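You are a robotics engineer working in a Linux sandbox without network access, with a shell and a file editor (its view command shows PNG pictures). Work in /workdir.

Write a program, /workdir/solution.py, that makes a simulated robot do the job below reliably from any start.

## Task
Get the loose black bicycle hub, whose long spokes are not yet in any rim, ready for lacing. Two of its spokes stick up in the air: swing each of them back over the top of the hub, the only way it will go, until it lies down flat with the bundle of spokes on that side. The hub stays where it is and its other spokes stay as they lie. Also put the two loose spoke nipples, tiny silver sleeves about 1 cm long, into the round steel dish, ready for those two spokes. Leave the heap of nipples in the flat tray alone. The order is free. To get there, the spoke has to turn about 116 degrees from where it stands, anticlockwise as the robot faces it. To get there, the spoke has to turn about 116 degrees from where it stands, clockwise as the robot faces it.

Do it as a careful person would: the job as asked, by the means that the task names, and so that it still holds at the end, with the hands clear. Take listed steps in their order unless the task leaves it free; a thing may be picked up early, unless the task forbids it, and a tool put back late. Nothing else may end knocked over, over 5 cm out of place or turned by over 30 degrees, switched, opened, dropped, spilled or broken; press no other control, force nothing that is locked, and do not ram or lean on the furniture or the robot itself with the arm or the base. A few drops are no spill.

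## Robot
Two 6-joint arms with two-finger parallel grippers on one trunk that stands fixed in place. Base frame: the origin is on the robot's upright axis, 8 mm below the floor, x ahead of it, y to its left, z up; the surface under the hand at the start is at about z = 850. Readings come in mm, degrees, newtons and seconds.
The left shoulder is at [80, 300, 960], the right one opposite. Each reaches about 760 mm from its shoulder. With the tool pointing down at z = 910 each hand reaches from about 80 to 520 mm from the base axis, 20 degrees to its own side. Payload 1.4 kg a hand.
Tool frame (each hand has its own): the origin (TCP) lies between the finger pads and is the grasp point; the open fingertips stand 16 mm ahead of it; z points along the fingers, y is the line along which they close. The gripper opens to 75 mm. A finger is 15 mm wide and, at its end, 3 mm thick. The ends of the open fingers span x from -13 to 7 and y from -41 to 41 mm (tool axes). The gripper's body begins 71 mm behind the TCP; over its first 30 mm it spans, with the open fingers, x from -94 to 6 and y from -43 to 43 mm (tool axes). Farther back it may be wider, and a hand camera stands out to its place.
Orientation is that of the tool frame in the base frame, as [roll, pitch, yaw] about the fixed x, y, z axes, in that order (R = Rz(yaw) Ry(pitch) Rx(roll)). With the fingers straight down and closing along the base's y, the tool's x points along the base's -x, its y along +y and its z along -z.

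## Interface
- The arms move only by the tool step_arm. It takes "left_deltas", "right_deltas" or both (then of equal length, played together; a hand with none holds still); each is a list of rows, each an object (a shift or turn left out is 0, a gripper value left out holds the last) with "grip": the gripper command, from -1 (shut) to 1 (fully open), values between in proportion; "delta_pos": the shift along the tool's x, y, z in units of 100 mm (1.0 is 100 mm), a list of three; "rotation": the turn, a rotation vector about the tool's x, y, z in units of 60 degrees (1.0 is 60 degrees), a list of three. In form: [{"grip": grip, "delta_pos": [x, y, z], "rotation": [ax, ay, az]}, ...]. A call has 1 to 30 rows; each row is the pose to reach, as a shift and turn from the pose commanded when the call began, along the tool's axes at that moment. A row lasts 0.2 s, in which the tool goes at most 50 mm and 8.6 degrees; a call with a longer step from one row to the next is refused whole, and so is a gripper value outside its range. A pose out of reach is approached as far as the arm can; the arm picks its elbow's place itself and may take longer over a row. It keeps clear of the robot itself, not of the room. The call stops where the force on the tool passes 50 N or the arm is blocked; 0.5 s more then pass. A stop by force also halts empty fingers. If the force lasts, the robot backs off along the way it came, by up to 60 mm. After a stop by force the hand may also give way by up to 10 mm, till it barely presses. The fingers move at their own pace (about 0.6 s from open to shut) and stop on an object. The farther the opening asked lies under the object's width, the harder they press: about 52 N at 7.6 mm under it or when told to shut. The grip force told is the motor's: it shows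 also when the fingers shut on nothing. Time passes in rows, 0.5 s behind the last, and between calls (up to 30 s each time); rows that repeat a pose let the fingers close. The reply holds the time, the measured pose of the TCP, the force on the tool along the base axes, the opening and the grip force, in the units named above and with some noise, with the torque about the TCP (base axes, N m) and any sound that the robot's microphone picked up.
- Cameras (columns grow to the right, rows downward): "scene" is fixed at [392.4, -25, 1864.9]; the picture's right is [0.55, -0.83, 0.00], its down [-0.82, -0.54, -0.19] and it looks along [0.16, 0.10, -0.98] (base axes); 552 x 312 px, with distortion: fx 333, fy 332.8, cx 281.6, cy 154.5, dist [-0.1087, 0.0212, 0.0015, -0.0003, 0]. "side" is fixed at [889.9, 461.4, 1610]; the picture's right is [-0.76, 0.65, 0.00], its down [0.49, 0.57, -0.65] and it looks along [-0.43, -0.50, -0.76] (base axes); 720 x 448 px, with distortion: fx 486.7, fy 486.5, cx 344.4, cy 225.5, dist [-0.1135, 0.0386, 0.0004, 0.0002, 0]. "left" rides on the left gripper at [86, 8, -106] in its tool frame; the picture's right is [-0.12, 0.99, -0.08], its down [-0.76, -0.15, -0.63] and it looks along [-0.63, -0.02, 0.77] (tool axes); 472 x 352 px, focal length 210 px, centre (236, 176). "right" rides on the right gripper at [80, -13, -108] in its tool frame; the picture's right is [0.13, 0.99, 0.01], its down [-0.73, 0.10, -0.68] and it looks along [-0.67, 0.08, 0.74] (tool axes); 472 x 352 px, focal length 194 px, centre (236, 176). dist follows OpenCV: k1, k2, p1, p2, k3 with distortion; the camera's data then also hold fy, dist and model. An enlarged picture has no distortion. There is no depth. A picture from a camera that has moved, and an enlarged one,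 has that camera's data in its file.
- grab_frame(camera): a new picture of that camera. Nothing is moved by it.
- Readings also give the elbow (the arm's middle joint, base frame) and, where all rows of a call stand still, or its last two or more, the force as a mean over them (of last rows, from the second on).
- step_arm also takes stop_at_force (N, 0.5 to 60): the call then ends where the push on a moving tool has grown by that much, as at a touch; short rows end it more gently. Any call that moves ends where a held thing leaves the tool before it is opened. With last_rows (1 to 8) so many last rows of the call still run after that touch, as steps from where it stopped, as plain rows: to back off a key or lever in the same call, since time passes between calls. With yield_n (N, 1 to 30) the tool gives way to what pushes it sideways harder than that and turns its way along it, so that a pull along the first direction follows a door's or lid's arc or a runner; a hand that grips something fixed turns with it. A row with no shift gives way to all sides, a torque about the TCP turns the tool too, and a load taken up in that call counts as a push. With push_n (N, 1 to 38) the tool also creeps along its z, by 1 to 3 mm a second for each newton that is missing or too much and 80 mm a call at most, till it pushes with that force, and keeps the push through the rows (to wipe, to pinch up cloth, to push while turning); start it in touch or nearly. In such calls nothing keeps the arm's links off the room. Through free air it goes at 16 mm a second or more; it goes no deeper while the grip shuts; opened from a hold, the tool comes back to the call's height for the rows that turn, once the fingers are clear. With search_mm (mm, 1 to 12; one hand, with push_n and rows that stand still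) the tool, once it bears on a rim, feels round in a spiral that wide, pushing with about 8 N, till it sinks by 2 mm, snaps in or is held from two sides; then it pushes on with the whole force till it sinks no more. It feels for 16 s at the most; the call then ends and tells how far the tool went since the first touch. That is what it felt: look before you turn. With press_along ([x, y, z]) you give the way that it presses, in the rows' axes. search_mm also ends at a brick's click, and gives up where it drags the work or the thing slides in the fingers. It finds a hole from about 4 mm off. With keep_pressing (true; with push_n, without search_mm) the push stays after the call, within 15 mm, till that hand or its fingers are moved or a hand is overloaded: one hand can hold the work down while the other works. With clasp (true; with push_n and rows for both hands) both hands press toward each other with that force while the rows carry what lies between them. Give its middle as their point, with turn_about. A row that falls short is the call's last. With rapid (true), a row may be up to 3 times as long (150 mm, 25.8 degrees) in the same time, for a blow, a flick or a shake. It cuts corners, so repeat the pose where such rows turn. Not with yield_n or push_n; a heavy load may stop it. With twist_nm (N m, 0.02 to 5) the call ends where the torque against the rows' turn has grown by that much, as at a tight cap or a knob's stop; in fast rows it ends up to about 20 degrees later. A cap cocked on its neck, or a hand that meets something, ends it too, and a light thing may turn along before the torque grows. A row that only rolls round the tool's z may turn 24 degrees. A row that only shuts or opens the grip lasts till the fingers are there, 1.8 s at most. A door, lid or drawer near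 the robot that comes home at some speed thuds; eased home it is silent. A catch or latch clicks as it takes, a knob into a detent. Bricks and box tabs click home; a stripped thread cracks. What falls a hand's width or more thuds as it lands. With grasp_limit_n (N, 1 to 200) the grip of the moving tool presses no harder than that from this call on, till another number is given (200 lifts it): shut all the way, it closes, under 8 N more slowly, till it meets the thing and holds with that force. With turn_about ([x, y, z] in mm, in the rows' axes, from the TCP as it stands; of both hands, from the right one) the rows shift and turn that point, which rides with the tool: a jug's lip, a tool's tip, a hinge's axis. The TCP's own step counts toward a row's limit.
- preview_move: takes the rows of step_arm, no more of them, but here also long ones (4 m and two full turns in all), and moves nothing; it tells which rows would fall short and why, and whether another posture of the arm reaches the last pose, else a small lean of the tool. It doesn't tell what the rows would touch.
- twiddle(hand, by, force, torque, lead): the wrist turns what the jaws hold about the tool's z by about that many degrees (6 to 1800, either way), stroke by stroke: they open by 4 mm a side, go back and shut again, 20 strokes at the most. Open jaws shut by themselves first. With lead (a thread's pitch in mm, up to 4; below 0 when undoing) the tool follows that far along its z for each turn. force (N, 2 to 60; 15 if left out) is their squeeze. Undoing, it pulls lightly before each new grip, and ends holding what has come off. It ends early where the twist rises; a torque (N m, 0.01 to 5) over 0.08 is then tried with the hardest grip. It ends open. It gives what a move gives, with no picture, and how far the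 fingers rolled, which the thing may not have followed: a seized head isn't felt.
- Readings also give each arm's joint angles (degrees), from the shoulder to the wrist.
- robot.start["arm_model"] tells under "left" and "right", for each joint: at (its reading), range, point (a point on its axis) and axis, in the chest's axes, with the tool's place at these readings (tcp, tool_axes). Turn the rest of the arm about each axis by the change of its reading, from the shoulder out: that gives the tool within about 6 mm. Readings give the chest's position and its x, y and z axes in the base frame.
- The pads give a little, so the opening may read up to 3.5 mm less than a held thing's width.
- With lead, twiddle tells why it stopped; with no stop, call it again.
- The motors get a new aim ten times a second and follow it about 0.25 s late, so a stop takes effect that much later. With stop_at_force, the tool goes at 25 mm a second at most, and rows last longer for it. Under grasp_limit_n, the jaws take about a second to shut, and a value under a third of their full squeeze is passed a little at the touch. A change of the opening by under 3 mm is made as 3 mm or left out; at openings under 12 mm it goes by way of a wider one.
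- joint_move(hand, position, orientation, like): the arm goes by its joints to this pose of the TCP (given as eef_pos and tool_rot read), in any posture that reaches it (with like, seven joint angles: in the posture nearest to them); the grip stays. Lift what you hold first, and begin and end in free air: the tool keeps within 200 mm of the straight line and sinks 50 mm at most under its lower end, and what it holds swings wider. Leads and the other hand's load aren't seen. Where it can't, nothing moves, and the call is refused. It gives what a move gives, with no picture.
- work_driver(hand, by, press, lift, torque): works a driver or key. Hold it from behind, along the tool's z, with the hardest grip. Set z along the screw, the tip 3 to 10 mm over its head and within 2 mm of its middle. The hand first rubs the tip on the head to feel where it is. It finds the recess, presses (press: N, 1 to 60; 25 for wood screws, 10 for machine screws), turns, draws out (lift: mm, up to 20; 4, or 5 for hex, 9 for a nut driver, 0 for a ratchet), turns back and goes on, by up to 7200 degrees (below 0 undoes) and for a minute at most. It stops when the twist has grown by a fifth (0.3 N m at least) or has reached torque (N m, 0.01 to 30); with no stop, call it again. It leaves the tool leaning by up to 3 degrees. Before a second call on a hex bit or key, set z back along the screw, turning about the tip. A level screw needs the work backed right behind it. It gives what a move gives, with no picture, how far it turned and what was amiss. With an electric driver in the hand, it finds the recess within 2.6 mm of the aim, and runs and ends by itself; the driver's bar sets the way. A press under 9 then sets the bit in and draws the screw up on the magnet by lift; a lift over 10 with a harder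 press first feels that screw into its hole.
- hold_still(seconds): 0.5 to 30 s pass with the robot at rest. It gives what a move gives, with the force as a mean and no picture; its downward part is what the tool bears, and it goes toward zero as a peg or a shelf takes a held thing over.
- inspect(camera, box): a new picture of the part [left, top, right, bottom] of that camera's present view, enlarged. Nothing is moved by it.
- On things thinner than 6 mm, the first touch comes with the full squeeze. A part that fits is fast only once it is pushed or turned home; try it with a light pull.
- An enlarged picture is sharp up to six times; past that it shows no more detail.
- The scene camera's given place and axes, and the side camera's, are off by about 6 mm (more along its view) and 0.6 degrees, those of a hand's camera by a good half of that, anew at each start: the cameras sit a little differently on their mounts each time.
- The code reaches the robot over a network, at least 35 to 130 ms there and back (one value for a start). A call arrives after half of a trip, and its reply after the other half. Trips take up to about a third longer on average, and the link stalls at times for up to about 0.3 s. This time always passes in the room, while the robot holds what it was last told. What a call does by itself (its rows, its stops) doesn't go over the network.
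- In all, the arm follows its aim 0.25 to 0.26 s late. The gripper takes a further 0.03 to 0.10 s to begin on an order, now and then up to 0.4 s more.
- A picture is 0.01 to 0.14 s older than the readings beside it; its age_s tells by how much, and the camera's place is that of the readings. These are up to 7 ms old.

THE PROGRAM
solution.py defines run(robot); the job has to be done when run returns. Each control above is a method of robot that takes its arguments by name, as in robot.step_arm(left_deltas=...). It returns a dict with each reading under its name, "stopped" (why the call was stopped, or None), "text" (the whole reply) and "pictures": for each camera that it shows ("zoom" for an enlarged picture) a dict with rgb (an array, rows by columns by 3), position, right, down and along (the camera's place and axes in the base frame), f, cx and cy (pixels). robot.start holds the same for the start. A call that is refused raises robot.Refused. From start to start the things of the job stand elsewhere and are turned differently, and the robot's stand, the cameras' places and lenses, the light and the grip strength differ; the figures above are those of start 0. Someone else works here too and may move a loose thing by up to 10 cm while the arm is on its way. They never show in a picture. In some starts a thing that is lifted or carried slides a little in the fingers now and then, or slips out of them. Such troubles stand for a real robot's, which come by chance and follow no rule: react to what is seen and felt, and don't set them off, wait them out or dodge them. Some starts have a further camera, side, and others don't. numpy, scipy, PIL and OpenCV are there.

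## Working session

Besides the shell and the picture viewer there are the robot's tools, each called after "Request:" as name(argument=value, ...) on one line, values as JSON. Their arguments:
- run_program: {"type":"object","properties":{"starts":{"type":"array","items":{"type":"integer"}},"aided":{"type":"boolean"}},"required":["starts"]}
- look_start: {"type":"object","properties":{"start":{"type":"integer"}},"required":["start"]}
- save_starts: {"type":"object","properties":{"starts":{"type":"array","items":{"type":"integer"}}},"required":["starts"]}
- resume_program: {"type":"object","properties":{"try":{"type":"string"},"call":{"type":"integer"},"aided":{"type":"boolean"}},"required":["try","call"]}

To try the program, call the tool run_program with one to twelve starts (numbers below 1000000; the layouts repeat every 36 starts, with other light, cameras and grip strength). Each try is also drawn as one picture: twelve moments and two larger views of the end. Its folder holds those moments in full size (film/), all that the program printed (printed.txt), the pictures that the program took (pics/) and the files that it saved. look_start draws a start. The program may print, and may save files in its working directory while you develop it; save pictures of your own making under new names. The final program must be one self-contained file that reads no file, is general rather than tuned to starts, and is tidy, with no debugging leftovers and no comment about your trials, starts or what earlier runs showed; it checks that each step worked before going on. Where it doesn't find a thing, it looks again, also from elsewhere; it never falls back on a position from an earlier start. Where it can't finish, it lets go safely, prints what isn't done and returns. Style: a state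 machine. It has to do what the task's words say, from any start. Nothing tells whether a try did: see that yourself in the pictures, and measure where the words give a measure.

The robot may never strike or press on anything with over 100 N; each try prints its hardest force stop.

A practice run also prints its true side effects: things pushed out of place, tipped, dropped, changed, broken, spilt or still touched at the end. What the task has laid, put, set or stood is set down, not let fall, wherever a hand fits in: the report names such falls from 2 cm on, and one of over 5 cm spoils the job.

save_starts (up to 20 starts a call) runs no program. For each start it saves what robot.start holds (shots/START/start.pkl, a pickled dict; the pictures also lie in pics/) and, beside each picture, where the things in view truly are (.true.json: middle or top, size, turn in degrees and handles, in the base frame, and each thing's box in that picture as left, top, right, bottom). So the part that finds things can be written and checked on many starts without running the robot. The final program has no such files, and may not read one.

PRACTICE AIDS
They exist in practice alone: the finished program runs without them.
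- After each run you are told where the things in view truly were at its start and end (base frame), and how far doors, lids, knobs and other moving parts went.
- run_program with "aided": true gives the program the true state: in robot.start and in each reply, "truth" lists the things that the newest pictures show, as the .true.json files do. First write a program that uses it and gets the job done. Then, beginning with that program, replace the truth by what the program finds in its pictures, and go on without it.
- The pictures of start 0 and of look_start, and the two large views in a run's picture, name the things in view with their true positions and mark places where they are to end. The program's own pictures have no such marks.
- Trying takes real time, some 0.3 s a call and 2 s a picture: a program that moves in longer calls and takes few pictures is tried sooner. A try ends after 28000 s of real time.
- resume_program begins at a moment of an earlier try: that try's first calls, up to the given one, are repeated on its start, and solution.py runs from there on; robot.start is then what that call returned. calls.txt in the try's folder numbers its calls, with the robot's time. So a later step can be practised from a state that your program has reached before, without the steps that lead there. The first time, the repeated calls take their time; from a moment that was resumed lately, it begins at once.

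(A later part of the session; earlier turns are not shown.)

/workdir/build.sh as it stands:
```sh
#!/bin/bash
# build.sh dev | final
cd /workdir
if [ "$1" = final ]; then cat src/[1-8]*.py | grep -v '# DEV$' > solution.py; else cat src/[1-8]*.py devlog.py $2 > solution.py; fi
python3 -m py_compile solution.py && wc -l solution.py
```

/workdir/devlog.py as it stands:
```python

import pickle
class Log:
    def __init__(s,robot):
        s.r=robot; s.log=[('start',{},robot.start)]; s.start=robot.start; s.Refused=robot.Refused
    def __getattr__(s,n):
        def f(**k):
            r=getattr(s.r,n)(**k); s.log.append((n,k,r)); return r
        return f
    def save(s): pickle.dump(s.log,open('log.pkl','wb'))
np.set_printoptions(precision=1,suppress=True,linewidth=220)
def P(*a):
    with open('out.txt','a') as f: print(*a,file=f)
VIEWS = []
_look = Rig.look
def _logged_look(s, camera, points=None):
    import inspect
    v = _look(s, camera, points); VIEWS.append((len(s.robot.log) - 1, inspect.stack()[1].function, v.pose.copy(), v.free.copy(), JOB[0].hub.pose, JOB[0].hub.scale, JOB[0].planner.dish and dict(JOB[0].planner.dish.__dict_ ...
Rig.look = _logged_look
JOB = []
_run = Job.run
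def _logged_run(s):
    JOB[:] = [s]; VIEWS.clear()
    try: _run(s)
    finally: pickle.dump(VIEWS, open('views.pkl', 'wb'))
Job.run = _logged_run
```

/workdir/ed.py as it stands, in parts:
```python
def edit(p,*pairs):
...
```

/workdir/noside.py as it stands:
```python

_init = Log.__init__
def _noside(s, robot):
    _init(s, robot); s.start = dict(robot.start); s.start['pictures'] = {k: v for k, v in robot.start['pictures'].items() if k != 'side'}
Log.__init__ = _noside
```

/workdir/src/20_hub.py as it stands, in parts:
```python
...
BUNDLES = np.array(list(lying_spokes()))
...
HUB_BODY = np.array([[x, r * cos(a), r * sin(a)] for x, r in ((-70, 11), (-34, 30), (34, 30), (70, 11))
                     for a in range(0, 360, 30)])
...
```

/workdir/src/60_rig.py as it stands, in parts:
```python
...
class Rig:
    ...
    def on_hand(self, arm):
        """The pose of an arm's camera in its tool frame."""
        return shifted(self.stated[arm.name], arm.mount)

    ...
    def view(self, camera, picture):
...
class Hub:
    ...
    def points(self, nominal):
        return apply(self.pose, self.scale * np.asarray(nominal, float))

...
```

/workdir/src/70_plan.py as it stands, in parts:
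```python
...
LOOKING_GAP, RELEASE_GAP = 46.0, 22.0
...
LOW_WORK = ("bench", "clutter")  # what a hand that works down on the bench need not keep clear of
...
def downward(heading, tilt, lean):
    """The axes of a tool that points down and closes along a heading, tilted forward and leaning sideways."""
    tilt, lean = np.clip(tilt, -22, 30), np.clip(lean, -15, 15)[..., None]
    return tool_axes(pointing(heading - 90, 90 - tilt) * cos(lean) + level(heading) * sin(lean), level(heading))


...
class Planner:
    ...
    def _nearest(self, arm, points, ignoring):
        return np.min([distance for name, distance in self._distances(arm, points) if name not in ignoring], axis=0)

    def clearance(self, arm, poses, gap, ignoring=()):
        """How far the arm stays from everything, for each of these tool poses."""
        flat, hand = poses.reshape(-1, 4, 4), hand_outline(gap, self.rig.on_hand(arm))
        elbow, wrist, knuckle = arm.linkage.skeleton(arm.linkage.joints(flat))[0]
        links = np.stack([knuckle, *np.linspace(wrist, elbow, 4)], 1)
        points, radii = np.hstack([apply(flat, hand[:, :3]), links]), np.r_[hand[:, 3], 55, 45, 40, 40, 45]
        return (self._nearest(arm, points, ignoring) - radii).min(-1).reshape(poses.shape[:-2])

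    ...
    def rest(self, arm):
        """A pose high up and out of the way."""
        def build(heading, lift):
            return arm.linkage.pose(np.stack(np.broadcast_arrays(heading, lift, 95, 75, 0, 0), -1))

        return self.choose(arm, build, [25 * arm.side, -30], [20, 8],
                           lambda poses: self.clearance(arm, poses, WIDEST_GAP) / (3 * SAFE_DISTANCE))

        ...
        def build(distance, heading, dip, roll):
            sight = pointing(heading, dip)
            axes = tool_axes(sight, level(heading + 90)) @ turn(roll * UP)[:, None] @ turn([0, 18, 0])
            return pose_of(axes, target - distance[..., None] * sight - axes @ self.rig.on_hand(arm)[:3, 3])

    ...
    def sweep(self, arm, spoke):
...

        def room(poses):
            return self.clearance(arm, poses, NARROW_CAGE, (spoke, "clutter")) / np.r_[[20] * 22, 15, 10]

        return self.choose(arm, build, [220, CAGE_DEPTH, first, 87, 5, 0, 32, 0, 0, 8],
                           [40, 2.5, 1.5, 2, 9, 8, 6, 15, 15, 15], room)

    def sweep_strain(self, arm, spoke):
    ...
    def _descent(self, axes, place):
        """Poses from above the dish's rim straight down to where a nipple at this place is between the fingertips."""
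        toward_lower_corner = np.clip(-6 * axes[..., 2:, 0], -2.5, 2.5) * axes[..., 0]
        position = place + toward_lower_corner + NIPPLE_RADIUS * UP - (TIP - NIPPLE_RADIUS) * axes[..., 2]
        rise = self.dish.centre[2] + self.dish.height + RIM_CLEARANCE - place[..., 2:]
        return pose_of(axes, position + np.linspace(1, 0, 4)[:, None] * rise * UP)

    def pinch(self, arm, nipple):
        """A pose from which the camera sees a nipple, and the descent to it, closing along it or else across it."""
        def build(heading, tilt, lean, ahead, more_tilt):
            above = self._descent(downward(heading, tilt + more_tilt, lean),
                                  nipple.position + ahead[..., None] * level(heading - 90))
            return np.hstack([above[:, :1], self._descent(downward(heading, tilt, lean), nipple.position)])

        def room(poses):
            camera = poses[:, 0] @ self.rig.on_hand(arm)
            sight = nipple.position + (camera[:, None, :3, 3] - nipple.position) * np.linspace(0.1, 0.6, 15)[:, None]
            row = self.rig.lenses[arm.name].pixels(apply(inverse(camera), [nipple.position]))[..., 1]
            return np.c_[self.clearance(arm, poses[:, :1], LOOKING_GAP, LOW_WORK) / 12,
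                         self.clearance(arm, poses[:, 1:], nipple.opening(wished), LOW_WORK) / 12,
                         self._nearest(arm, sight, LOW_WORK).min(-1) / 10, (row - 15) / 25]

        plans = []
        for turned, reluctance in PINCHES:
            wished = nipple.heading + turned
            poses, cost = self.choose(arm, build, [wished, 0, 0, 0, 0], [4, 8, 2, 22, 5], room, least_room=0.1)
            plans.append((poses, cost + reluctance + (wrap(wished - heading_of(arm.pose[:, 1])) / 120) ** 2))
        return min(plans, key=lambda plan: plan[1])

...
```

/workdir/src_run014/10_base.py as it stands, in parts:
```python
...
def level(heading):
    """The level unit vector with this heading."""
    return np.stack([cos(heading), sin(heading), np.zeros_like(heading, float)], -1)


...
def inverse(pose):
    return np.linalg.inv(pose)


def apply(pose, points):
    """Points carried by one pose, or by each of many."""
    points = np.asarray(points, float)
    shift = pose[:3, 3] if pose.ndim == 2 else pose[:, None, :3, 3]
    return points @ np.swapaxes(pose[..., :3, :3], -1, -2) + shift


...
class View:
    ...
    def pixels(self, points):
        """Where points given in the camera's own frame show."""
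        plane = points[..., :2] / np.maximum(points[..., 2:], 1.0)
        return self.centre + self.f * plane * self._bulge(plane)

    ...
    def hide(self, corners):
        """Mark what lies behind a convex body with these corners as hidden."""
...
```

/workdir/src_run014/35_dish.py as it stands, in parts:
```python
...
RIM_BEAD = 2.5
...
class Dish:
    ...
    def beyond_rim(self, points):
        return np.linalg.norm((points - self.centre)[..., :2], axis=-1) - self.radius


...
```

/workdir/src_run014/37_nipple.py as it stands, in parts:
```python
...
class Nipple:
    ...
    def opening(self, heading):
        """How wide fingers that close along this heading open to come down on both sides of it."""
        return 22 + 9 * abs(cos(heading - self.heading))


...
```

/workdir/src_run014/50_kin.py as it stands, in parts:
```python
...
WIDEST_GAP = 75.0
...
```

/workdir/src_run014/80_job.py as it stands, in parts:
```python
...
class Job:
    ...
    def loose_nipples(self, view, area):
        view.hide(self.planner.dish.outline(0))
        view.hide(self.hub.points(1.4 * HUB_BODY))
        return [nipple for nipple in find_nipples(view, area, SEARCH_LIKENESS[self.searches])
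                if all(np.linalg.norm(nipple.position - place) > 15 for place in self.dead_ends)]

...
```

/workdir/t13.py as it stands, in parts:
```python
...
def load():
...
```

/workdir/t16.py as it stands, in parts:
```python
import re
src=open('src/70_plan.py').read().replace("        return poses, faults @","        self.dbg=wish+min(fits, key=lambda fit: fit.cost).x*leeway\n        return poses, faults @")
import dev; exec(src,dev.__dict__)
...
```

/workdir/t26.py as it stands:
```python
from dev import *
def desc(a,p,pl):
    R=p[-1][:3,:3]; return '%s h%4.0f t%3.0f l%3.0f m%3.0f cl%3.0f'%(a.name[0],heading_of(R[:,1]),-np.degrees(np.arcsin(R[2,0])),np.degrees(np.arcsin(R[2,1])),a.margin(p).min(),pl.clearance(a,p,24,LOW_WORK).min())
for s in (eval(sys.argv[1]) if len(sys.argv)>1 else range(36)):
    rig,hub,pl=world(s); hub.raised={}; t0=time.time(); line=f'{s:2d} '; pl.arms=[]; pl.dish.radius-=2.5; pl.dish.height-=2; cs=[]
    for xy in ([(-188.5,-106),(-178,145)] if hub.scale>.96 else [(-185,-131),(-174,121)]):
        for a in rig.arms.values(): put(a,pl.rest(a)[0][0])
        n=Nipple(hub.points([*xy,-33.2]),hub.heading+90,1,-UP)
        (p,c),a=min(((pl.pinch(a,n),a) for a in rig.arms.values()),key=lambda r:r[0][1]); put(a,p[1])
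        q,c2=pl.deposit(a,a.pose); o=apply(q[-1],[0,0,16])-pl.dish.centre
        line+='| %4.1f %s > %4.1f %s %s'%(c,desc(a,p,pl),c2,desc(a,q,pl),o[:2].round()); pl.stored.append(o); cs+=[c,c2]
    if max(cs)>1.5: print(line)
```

```bash
cd /workdir && cat > e.py <<'EOF'
from ed import edit
edit('70_plan.py',
(('''        def room(poses):
            camera = poses[:, 0] @''','''        plans = []'''),'''        def room(poses):
            return np.c_[self.clearance(arm, poses[:, :1], LOOKING_GAP, LOW_WORK) / 12,
                         self.clearance(arm, poses[:, 1:], nipple.opening(wished), LOW_WORK) / 12,
                         self._outlook(arm, poses[:, 0], nipple.position)]

'''),
('''    def pinch(self''','''    def _outlook(self, arm, poses, place):
        """What share of the wanted room a look at a place has: past the dish's rim, past all else and in the picture."""
        cameras = poses @ self.rig.on_hand(arm)
        sights = cameras[:, None, :3, 3] - place
        past_rim = self.dish.beyond_rim(place + sights * self.dish.height / sights[..., 2:]) - RIM_BEAD
        past_rest = self._nearest(arm, place + sights * np.linspace(0.1, 0.6, 15)[:, None], (*LOW_WORK, "dish")).min(-1)
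        row = self.rig.lenses[arm.name].pixels(apply(inverse(cameras), [place]))[..., 1]
        return np.c_[past_rim / 10, past_rest / 10, (row - 15) / 25]

    def pinch(self'''),
('self.clearance(arm, poses, WIDEST_GAP) / (3','self.clearance(arm, poses, WIDEST_GAP, ("shoulder",)) / (3'))
edit('80_job.py',('''        view.hide(self.hub.points(1.4 * HUB_BODY))
''','''        for part in (1.3 * HUB_BODY, BUNDLES[BUNDLES[:, 1, 1] < 0], BUNDLES[BUNDLES[:, 1, 1] > 0]):
            view.hide(self.hub.points(1.05 * part.reshape(-1, 3)))
'''))
EOF
python3 e.py; python3 t26.py '[0,17,29]'; export OMP_NUM_THREADS=1; (timeout 500 python3 -u t30.py 1 110 > /tmp/a1 &  timeout 500 python3 -u t30.py 2 110 > /tmp/a2; wait); cat /tmp/a1 /tmp/a2; python3 - <<'EOF'
import pickle,numpy as np
for run in ('015_start6','015_start101','013_start53'):
    L=pickle.load(open('runs/'+run+'/log.pkl','rb')); last=None
    S=[(int(l.split()[-1]),l.split()[1]) for l in open('runs/'+run+'/out.txt') if l.startswith('STATE')]
    for i,(n,k,r) in enumerate(L):
        for t in r.get('truth',[]):
            if 'dish' in t['name']:
                c=np.array(t['centre'])
                if last is not None and np.abs(c-last).max()>0.7: print(run,i,n,c-last,[s for j,s in S if j<=i][-1])
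                last=c
EOF
```

```text
 0 | 15.2 r h   3 t-19 l  2 m 13 cl 12 > 19.1 r h  24 t  2 l 11 m 11 cl 15 [  4. -11.]|  3.6 l h  87 t 15 l -0 m 14 cl 32 >  2.3 l h  81 t 11 l -0 m 14 cl 15 [11. 26.]
17 |  0.0 l h 132 t  0 l -0 m 43 cl 22 >  1.6 l h 156 t  1 l  1 m 26 cl 16 [16. -3.]| 18.0 l h  30 t  1 l -4 m 26 cl 11 >  0.6 l h  32 t -4 l -1 m 32 cl 15 [ 2. 22.]
29 |  0.0 r h  85 t  0 l  0 m 21 cl 25 >  1.2 r h  87 t  7 l  2 m 14 cl 20 [  5. -24.]|  4.7 l h  86 t  4 l -1 m 13 cl 17 >  1.5 l h 100 t  1 l  1 m 24 cl 15 [27.  2.]
11 nip dish [463.  38.] nip [572. 211.] [-116.  204.] gap 122 [[inf, 3.0], [inf, 8.0]]
17 dish dish [258. 280.] nip [231. 364.] [-174.  121.] gap 16 [[inf, 0.0], [inf, 24.0]]
2 110 [  4.9  23.6  91.5 252.8]
0 nip dish [465.  55.] nip [542. 118.] [-181.   63.] gap 17 [[inf, 2.0], [inf, 21.0]]
0 nip dish [465.  55.] nip [599. -17.] [-118.  -64.] gap 70 [[inf, 4.0], [inf, 10.0]]
5 nip dish [379. 153.] nip [469. 129.] [-192.   75.] gap 19 [[inf, 0.0], [inf, 11.0]]
3 110 [  1.3  12.4  52.8 244.4]
015_start6 187 step_arm [-1.  2.  0.] set_nipple_down
015_start101 121 step_arm [ 0. -2.  0.] set_nipple_down
013_start53 177 step_arm [1. 4. 0.] set_nipple_down
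```

```bash
cd /workdir && cat > e.py <<'EOF'
from ed import edit
edit('70_plan.py',
('''        def build(heading, tilt, lean, ahead, more_tilt):
            above = self._descent(downward(heading, tilt + more_tilt, lean),
                                  nipple.position + ahead[..., None] * level(heading - 90))
''','''        def build(heading, tilt, lean, ahead, more_heading, more_tilt):
            above = self._descent(downward(heading + more_heading, tilt + more_tilt, lean),
                                  nipple.position + ahead[..., None] * level(heading - 90))
'''),
('[wished, 0, 0, 0, 0], [4, 8, 2, 22, 5]','[wished, 0, 0, 0, 0, 0], [4, 8, 2, 22, 18, 5]'))
EOF
python3 e.py; python3 t26.py '[0,17,29]'; export OMP_NUM_THREADS=1; (timeout 550 python3 -u t30.py 1 110 > /tmp/a1 &  timeout 550 python3 -u t30.py 2 110 > /tmp/a2; wait); cat /tmp/a1 /tmp/a2; ./build.sh dev noside.py
```

```text
 0 | 15.4 r h   3 t-19 l  2 m 13 cl 12 > 18.7 r h  70 t 21 l  5 m 14 cl 20 [  3. -28.]|  3.6 l h  87 t 15 l -0 m 14 cl 32 >  2.1 l h  84 t 11 l -1 m 14 cl 24 [10. 22.]
17 |  0.0 l h 132 t  0 l -0 m 43 cl 22 >  0.6 l h 148 t -2 l -1 m 28 cl 15 [20. -7.]| 24.9 l h 125 t-11 l  9 m 41 cl 10 >  2.4 l h 114 t -3 l  1 m 28 cl 14 [-9. 21.]
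29 |  0.0 r h  85 t  0 l  0 m 21 cl 25 >  1.2 r h  87 t  7 l  2 m 14 cl 20 [  5. -24.]|  4.0 l h  84 t  3 l -0 m 14 cl 18 >  1.1 l h  98 t  1 l -1 m 26 cl 15 [28.  1.]
11 nip dish [463.  38.] nip [572. 211.] [-116.  204.] gap 122 [[inf, 3.0], [inf, 8.0]]
17 dish dish [258. 280.] nip [231. 364.] [-174.  121.] gap 16 [[inf, 0.0], [inf, 28.0]]
2 110 [  4.9  22.1  88.7 251.5]
0 nip dish [465.  55.] nip [542. 118.] [-181.   63.] gap 17 [[inf, 3.0], [inf, inf]]
0 nip dish [465.  55.] nip [599. -17.] [-118.  -64.] gap 70 [[inf, 4.0], [inf, 10.0]]
2 110 [  1.3  11.7  37.4 142.3]
1671 solution.py
```

```bash
cd /workdir && cat build.sh && wc -l src/*.py solution.py
```

```text
#!/bin/bash
# build.sh dev | final
cd /workdir
if [ "$1" = final ]; then cat src/[1-8]*.py | grep -v '# DEV$' > solution.py; else cat src/[1-8]*.py devlog.py $2 > solution.py; fi
python3 -m py_compile solution.py && wc -l solution.py
   238 src/10_base.py
   221 src/20_hub.py
    25 src/30_mount.py
    63 src/35_dish.py
    51 src/37_nipple.py
   219 src/50_kin.py
   173 src/60_rig.py
   241 src/70_plan.py
   409 src/80_job.py
  1671 solution.py
  3311 total
```

```bash
cd /workdir && cat src/80_job.py
```

```text
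# ---------------------------------------------------------------- the job

NIPPLE_COUNT = 2
MOST_TRIES = 4  # for each spoke and each nipple
MOST_SETBACKS = 25
PINCH_FORCE = 15.0
LEAST_HELD_GAP = 1.0


class Job:
    """The state machine. Each state does one step, checks it, and returns the next state.

    A state whose step fails raises a Setback, after which the hand backs off and the next step is chosen anew.
    """

    def __init__(self, robot):
        self.rig = Rig(robot)
        self.hub = Hub(self.rig)
        self.planner = Planner(self.rig, self.hub)
        self.arm = None  # the arm at work
        self.way_out = []  # the shifts that take it out of close work
        self.spoke = self.nipple = self.path = None  # what is being worked on, and the poses planned for it
        self.holding = False
        self.swung = set()
        self.tries = Counter()
        self.dead_ends = []  # places where something seemed to be a nipple, but led to nothing
        self.searches = 0  # how often the whole bench was searched in vain
        self.counted = 0  # the nipples seen in the dish at the last count

    def run(self):
        state = self.check_cameras
        while state:
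            try:
                P('STATE', state.__name__, '%.0f' % self.rig.readings['t'], 'call', len(self.rig.robot.log))  # DEV
                state = state()
            except Setback as setback:
                print(f"Setback: {setback}.")
                P('SETBACK', setback)  # DEV
                self.tries["setbacks"] += 1
                if state == self.finish:
                    state = None
                else:
                    state = self.back_off if self.tries["setbacks"] < MOST_SETBACKS else self.finish
        self.report()

    def report(self):
        left = [f"the {spoke.name} spoke is not laid down" for spoke in self.hub.raised]
        if self.counted < NIPPLE_COUNT:
            left.append(f"only {self.counted} of the {NIPPLE_COUNT} nipples were seen in the dish")
        print("Not done: " + "; ".join(left) + "." if left else "Both spokes lie flat and both nipples are in the dish.")

    # ---- moving

    def go(self, arm, plan, gap=None):
        """Take an arm to the first pose of a plan, and give all its poses."""
        poses, cost = plan
        P('go', arm.name, '%.1f' % cost, poses[0][:3, 3], 'h%.0f' % heading_of(poses[0][:, 1]), np.degrees(np.arcsin(poses[0][2, :2])))  # DEV
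        if not np.isfinite(cost):
            raise Setback(f"the {arm.name} hand has no safe pose there")
        arm.follow(self.planner.route(arm, poses[0], max(arm.gap, gap or 0)), gap)
        return poses

    def employ(self, arm):
        """Make this the arm at work, with the other one out of its way."""
        if self.arm not in (None, arm):
            self.go(self.arm, self.planner.rest(self.arm), 0)
        self.arm = arm

    def employ_best(self, plan_for):
        """Employ the arm that has the better plan, supposing that the other one makes room, and give that plan."""
        with self.planner.one_arm_only():
            costs = {arm: plan_for(arm)[1] - 3 * (arm is self.arm) for arm in self.rig.arms.values()}
        if not np.isfinite(min(costs.values())):
            raise Setback("neither hand can get there safely")
        self.employ(min(costs, key=costs.get))
        return plan_for(self.arm)

    def withdraw(self):
        while self.way_out:
            self.arm.slide(self.way_out.pop(0))

    def check_hold(self):
        self.holding = self.arm.gap > LEAST_HELD_GAP
        P('gap', self.arm.gap, self.rig.readings[self.arm.name + '_finger_force'])  # DEV
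        if not self.holding:
            raise Setback("the nipple is not between the fingers")

    def set_down(self):
        """Lower the held nipple along the planned path until it rests, let go, rise, and tell where it was left."""
        arm = self.arm
        self.way_out = [self.path[0, :3, 3] - self.path[-1, :3, 3]]
        arm.touch_down(self.path[-1], 8)
        P('floor', '%.1f' % (arm.lowest - self.planner.dish.floor[2]))  # DEV
        self.rig.look(self.arm.name, circle(apply(self.arm.pose, [0, 0, TIP]), 20))  # DEV
        self.check_hold()
        spot = np.r_[apply(arm.pose, [0, 0, TIP])[:2], arm.lowest]
        arm.follow(shifted(arm.pose, UP))
        self.holding, self.nipple = False, None
        arm.grip(RELEASE_GAP)
        self.withdraw()
        return spot

    # ---- looking

    def lookouts(self, target, distance):
        """Bring a hand camera over a place, from one side after another, and name that camera each time."""
        for turned, dip in ((0, 72), (45, 62), (-45, 62)):
            try:
                plan = self.employ_best(lambda arm: self.planner.lookout(
                    arm, target, distance, heading_of(target - arm.linkage.foot) + turned, dip))
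                self.go(self.arm, plan, 0)
            except Setback:
                continue
            yield self.arm.name

    def vantages(self, target):
        """Name one camera after another to look for something with: first as they stand, then from elsewhere."""
        if self.arm:
            yield self.arm.name
        yield from self.rig.fixed
        if self.arm:
            self.employ(None)
            yield from self.rig.fixed
        yield from self.lookouts(target, 400)

    def sight_hub(self, camera):
        """Look at the hub. Gives the picture, the hub's placing in it (None if unseen) and whether it has moved."""
        hub = self.hub
        if hub.pose is None:
            view = self.rig.look(camera)
            placing = hub.match(view, 0.3)
            if placing is None:
                return view, None, False
            span = apply(view.pose @ placing, 1.15 * hub.lines().reshape(-1, 3))
        else:
            span = hub.points(1.15 * hub.lines().reshape(-1, 3)) if camera in self.rig.fixed else None
        view = self.rig.look(camera, span)
        placing = hub.match(view)
        return view, placing, placing is not None and hub.add(view, placing)

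    def sight_dish(self, camera):
        """Look for the dish round where it was and then all over, and tell whether it was seen."""
        hub, known = self.hub, self.planner.dish
        searches = [(hub.bench_in_front(6), hub.bench_in_front(25), hub.scale * DISH_SIZE, NEW_DISH_DOUBT)]
        if known:
            searches.insert(0, (grid_round(np.r_[known.centre[:2], hub.bench], 115, 6), known.outline(115),
                                np.array([known.radius, known.height]), KNOWN_DISH_DOUBT))
        for places, span, size, doubt in searches:
            dish, clarity = find_dish(self.rig.look(camera, span), places, size, doubt)
            in_place = known and np.linalg.norm(dish.centre - known.centre) < 15
            if clarity > (GOOD_KNOWN_DISH if in_place else GOOD_DISH):
                self.planner.dish = dish
                return True
        return False

    def loose_nipples(self, view, area):
        view.hide(self.planner.dish.outline(0))
        for part in (1.3 * HUB_BODY, BUNDLES[BUNDLES[:, 1, 1] < 0], BUNDLES[BUNDLES[:, 1, 1] > 0]):
            view.hide(self.hub.points(1.05 * part.reshape(-1, 3)))
        return [nipple for nipple in find_nipples(view, area, SEARCH_LIKENESS[self.searches])
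                if all(np.linalg.norm(nipple.position - place) > 15 for place in self.dead_ends)]

    def scan_bench(self, camera):
        """Go over the bench in enlarged pictures until a loose nipple shows."""
        places, whole = self.hub.bench_in_front(25), self.rig.look(camera)
        if self.nipple:
            places = places[np.argsort(np.linalg.norm(places - self.nipple.position, axis=1))]
        least_dip = 18 if camera in self.rig.fixed else 45
        places = places[whole.sees(places) & (unit(whole.origin - places)[:, 2] > sin(least_dip))]
        while len(places):
            view = self.rig.look(camera, circle(places[0], 100))
            covered = np.linalg.norm(places - places[0], axis=1) < 70
            covered |= view.sees(places[:, None] + circle(np.zeros(3), 25, 6)).all(-1)
            nipples = self.loose_nipples(view, np.r_[places[covered] - [25, 25, 0], places[covered] + [25, 25, 0]])
            if nipples:
                return nipples[0]
            places = places[~covered]
        return None

    def nipple_near(self, place, reach, least_likeness):
        """The nipple that the working hand's camera shows nearest to a place, within reach of it, or None."""
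        area = circle(place, reach + 12)
        nipples = find_nipples(self.rig.look(self.arm.name, area), area, least_likeness)
        return min(nipples, key=lambda nipple: np.linalg.norm(nipple.position - place), default=None)

    # ---- states: getting ready

    def check_cameras(self):
        for arm in self.rig.arms.values():
            shift, score = mount_shift(self.rig.lenses[arm.name], arm.reading, arm.gap)
            P('mount', shift, '%.2f' % score)  # DEV
            if score > 0.3:
                arm.mount = shift
        return self.raise_arms

    def raise_arms(self):
        for arm in self.rig.arms.values():
            arm.slide(80 * UP)
            self.go(arm, self.planner.rest(arm), 0)
        return self.choose_step

    def find_hub(self):
        for camera in self.rig.fixed:
            self.sight_hub(camera)
        if self.hub.pose is None:
            if not any(self.sight_hub(camera)[1] is not None for camera in self.lookouts(WORKSPACE.mean(0), 520)):
                raise Setback("the hub is not to be seen")
        return self.choose_step

    def find_dish(self):
        if not any(map(self.sight_dish, self.vantages(self.hub.bench_in_front(25)[0]))):
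            raise Setback("the dish is not to be seen")
        return self.choose_step

    def choose_step(self):
        if self.hub.pose is None:
            return self.find_hub
        if self.holding:
            return self.carry_nipple
        for self.spoke in self.hub.raised:
            if self.tries[self.spoke] < MOST_TRIES:
                return self.choose_hand
        return self.find_nipple if len(self.planner.stored) < NIPPLE_COUNT else self.count_nipples

    # ---- states: the spokes

    def choose_hand(self):
        self.employ(min(self.rig.arms.values(), key=lambda arm: self.planner.sweep_strain(arm, self.spoke)))
        if not self.hub.times_seen_by(self.arm.name):
            return self.survey_hub
        return self.cage_spoke if self.planner.dish else self.find_dish

    def survey_hub(self):
        """Look at the hub from several sides, which tells where the arm truly is and which spokes still stand."""
        hub, arm, sights = self.hub, self.arm, []

        def cameras():
            for distance, turned, dip, roll in ((420, 10, 48, 0), (370, -25, 48, -25), (370, -5, 45, 45)):
                heading = heading_of(hub.pose[:3, 3] - arm.linkage.foot) - arm.side * turned
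                self.go(arm, self.planner.lookout(arm, hub.points([0, 0, 30]), distance, heading, dip, -arm.side * roll), 0)
                yield arm.name
            yield from self.rig.fixed

        for view, placing, moved in map(self.sight_hub, cameras()):
            if placing is not None:
                sights.append((view, placing))
        if sum(view.camera == arm.name for view, _ in sights) < 2:
            raise Setback(f"the {arm.name} hand's camera does not show the hub")
        for spoke in SPOKES:
            stance = raised_stance(sights, spoke)
            if stance:
                hub.raised[spoke] = stance
            elif spoke in self.swung:
                hub.raised.pop(spoke, None)
        return self.choose_step

    def cage_spoke(self):
        """Put the open fingers round the spoke, if hub and dish are still where they were when the hand set out."""
        arm, planner = self.arm, self.planner
        self.tries[self.spoke] += 1
        self.path, cost = planner.sweep(arm, self.spoke)
        back = -65 * self.path[0, :3, 2]
        self.go(arm, (shifted(self.path, back), cost), OPEN_CAGE)
        dish_was_at = planner.dish.centre
        if any(self.sight_hub(camera)[2] for camera in self.rig.fixed):
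            return self.survey_hub
        if any(map(self.sight_dish, self.rig.fixed)) and np.linalg.norm(planner.dish.centre - dish_was_at) > 15:
            return self.choose_step
        self.way_out = [back, 80 * UP]
        arm.settle(shifted(self.path[0], back / 2), 4)
        arm.settle(self.path[0], 2)
        return self.swing_spoke

    def swing_spoke(self):
        arm, path = self.arm, self.path
        self.swung.add(self.spoke)
        arm.follow(path[1:15], np.interp(range(1, 15), [0, 3], [OPEN_CAGE, NARROW_CAGE]), stride=25)
        self.way_out = [45 * self.spoke.side * self.hub.pose[:3, 1] - 28 * path[-1, :3, 2], 80 * UP]
        arm.follow(path[15:], stride=20)
        self.withdraw()
        return self.survey_hub

    # ---- states: the nipples

    def find_nipple(self):
        if self.tries["nipples"] < MOST_TRIES * NIPPLE_COUNT:
            for nipple in filter(None, map(self.scan_bench, self.vantages(self.hub.bench_in_front(25)[0]))):
                self.nipple = nipple
                return self.approach_nipple
        self.searches += 1
        return self.count_nipples

    def approach_nipple(self):
        """Hover over the nipple, following it until it shows right under the fingers."""
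        self.dead_ends.append(self.nipple.position)
        for slack in (1, 1, 1.5, 2, 3):
            plan = self.employ_best(lambda arm: self.planner.fetch(arm, self.nipple))
            if not self.hub.times_seen_by(self.arm.name):
                self.dead_ends.pop()
                return self.survey_hub
            path = self.go(self.arm, plan, LOOKING_GAP)
            expected, dish_was_at = self.nipple, self.planner.dish.centre
            any(map(self.sight_dish, [self.arm.name, *self.rig.fixed]))
            seen = self.nipple_near(expected.position, 30, SEARCH_LIKENESS[-1])
            if seen is None:
                return self.find_nipple
            self.nipple, self.path = seen, shifted(path, seen.position - expected.position)
            if max(np.linalg.norm(seen.position - expected.position) / 4,
                   np.sqrt(8 * abs(sin(seen.heading - expected.heading))),
                   np.linalg.norm(self.planner.dish.centre - dish_was_at) / 6) < slack:
                self.dead_ends.pop()
                return self.straddle_nipple
        raise Setback("the hand does not come to rest over the nipple")

    def straddle_nipple(self):
        """Set the open fingers on the bench, and again until the nipple shows midway between them."""
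        arm, goal = self.arm, self.path[-1]
        self.tries["nipples"] += 1
        self.way_out = [self.path[1, :3, 3] - goal[:3, 3]]
        aim = self.nipple.position - goal[:3, 3]
        arm.grip(self.nipple.opening(heading_of(goal[:, 1])))
        arm.follow(self.path[1], stride=GENTLE)
        for doubt, slack in ((14, 2), (3, 2.5), (3, 3), (3, 4)):
            arm.touch_down(goal, doubt)
            middle = np.r_[(arm.pose[:3, 3] + aim)[:2], arm.lowest]
            seen = self.nipple_near(middle, 8, SEARCH_LIKENESS[-1]) or self.nipple
            miss = seen.at_level(arm.lowest) - middle
            P('touch', '%.1f' % (arm.lowest - self.hub.bench), seen is not self.nipple, miss @ goal[:3, :2], round(wrap(seen.heading - heading_of(goal[:, 1]))), 'blind', (self.nipple.at_level(arm.lowest) - middle) @ goal[:3, :2])  # DEV
            if (np.abs(miss @ goal[:3, :2]) < [slack, slack + 2]).all():
                break
            goal = pose_of(goal[:3, :3], arm.pose[:3, 3] + miss)
            arm.slide(16 * UP)
        else:
            raise Setback("the fingers do not come down round the nipple")
        arm.errors[-1] -= arm.lowest - self.hub.bench
        return self.lift_nipple

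    def lift_nipple(self):
        self.arm.grip(0, grasp_limit_n=PINCH_FORCE)
        self.rig.look(self.arm.name, circle(apply(self.arm.pose, [0, 0, TIP]), 20))  # DEV
        self.check_hold()
        self.withdraw()
        self.check_hold()
        return self.carry_nipple

    def carry_nipple(self):
        """Carry the nipple just above the rim to a free spot in the dish, following the dish if it was moved."""
        arm, planner = self.arm, self.planner
        for _ in range(4):
            self.path = self.go(arm, planner.deposit(arm, arm.pose))
            self.check_hold()
            dish_was_at = planner.dish.centre
            if not any(map(self.sight_dish, [arm.name, *self.rig.fixed])):
                target = planner.dish.centre
                self.go(arm, planner.lookout(arm, target, 330, heading_of(target - arm.linkage.foot), 70))
                self.sight_dish(arm.name)
            elif np.linalg.norm(planner.dish.centre - dish_was_at) < 10:
                return self.set_nipple_down
        raise Setback("the dish is not under the hand")

    def set_nipple_down(self):
        dish, spot = self.planner.dish, self.set_down()
        seen = self.nipple_near(spot, 15, DISH_LIKENESS)
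        self.planner.stored.append((seen.position if seen else spot) - dish.centre)
        return self.choose_step if seen else self.count_nipples

    def count_nipples(self):
        """Look into the dish for the nipples that were put there, or for all of them if none shows on the bench."""
        planner, seen = self.planner, []
        expected = NIPPLE_COUNT if self.searches else len(planner.stored)
        for camera in self.lookouts(planner.dish.floor, 330):
            if self.sight_dish(camera):
                dish = planner.dish
                area = circle(dish.floor, dish.radius)
                inside = [nipple.position - dish.centre
                          for nipple in find_nipples(self.rig.look(camera, area), area, DISH_LIKENESS)
                          if dish.beyond_rim(nipple.position) < (FLOOR_RADIUS - 1) * dish.radius]
                seen = max(seen, inside, key=len)
                if len(seen) >= expected:
                    break
        planner.stored = seen[:expected]
        self.counted, self.dead_ends = len(planner.stored), []
        return self.finish if self.counted == NIPPLE_COUNT or self.searches == len(SEARCH_LIKENESS) else self.choose_step

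    # ---- states: trouble and the end

    def back_off(self):
        self.holding = self.holding and self.arm.gap > LEAST_HELD_GAP
        self.withdraw()
        return self.choose_step

    def finish(self):
        self.withdraw()
        if self.holding:
            poses, cost = self.planner.pinch(self.arm, self.nipple)
            self.path = self.go(self.arm, (poses[1:], cost))
            self.set_down()
        self.employ(None)


def run(robot):
    robot = Log(robot)  # DEV
    try:  # DEV
        return Job(robot).run()  # DEV
    finally:  # DEV
        robot.save()  # DEV
    Job(robot).run()
```

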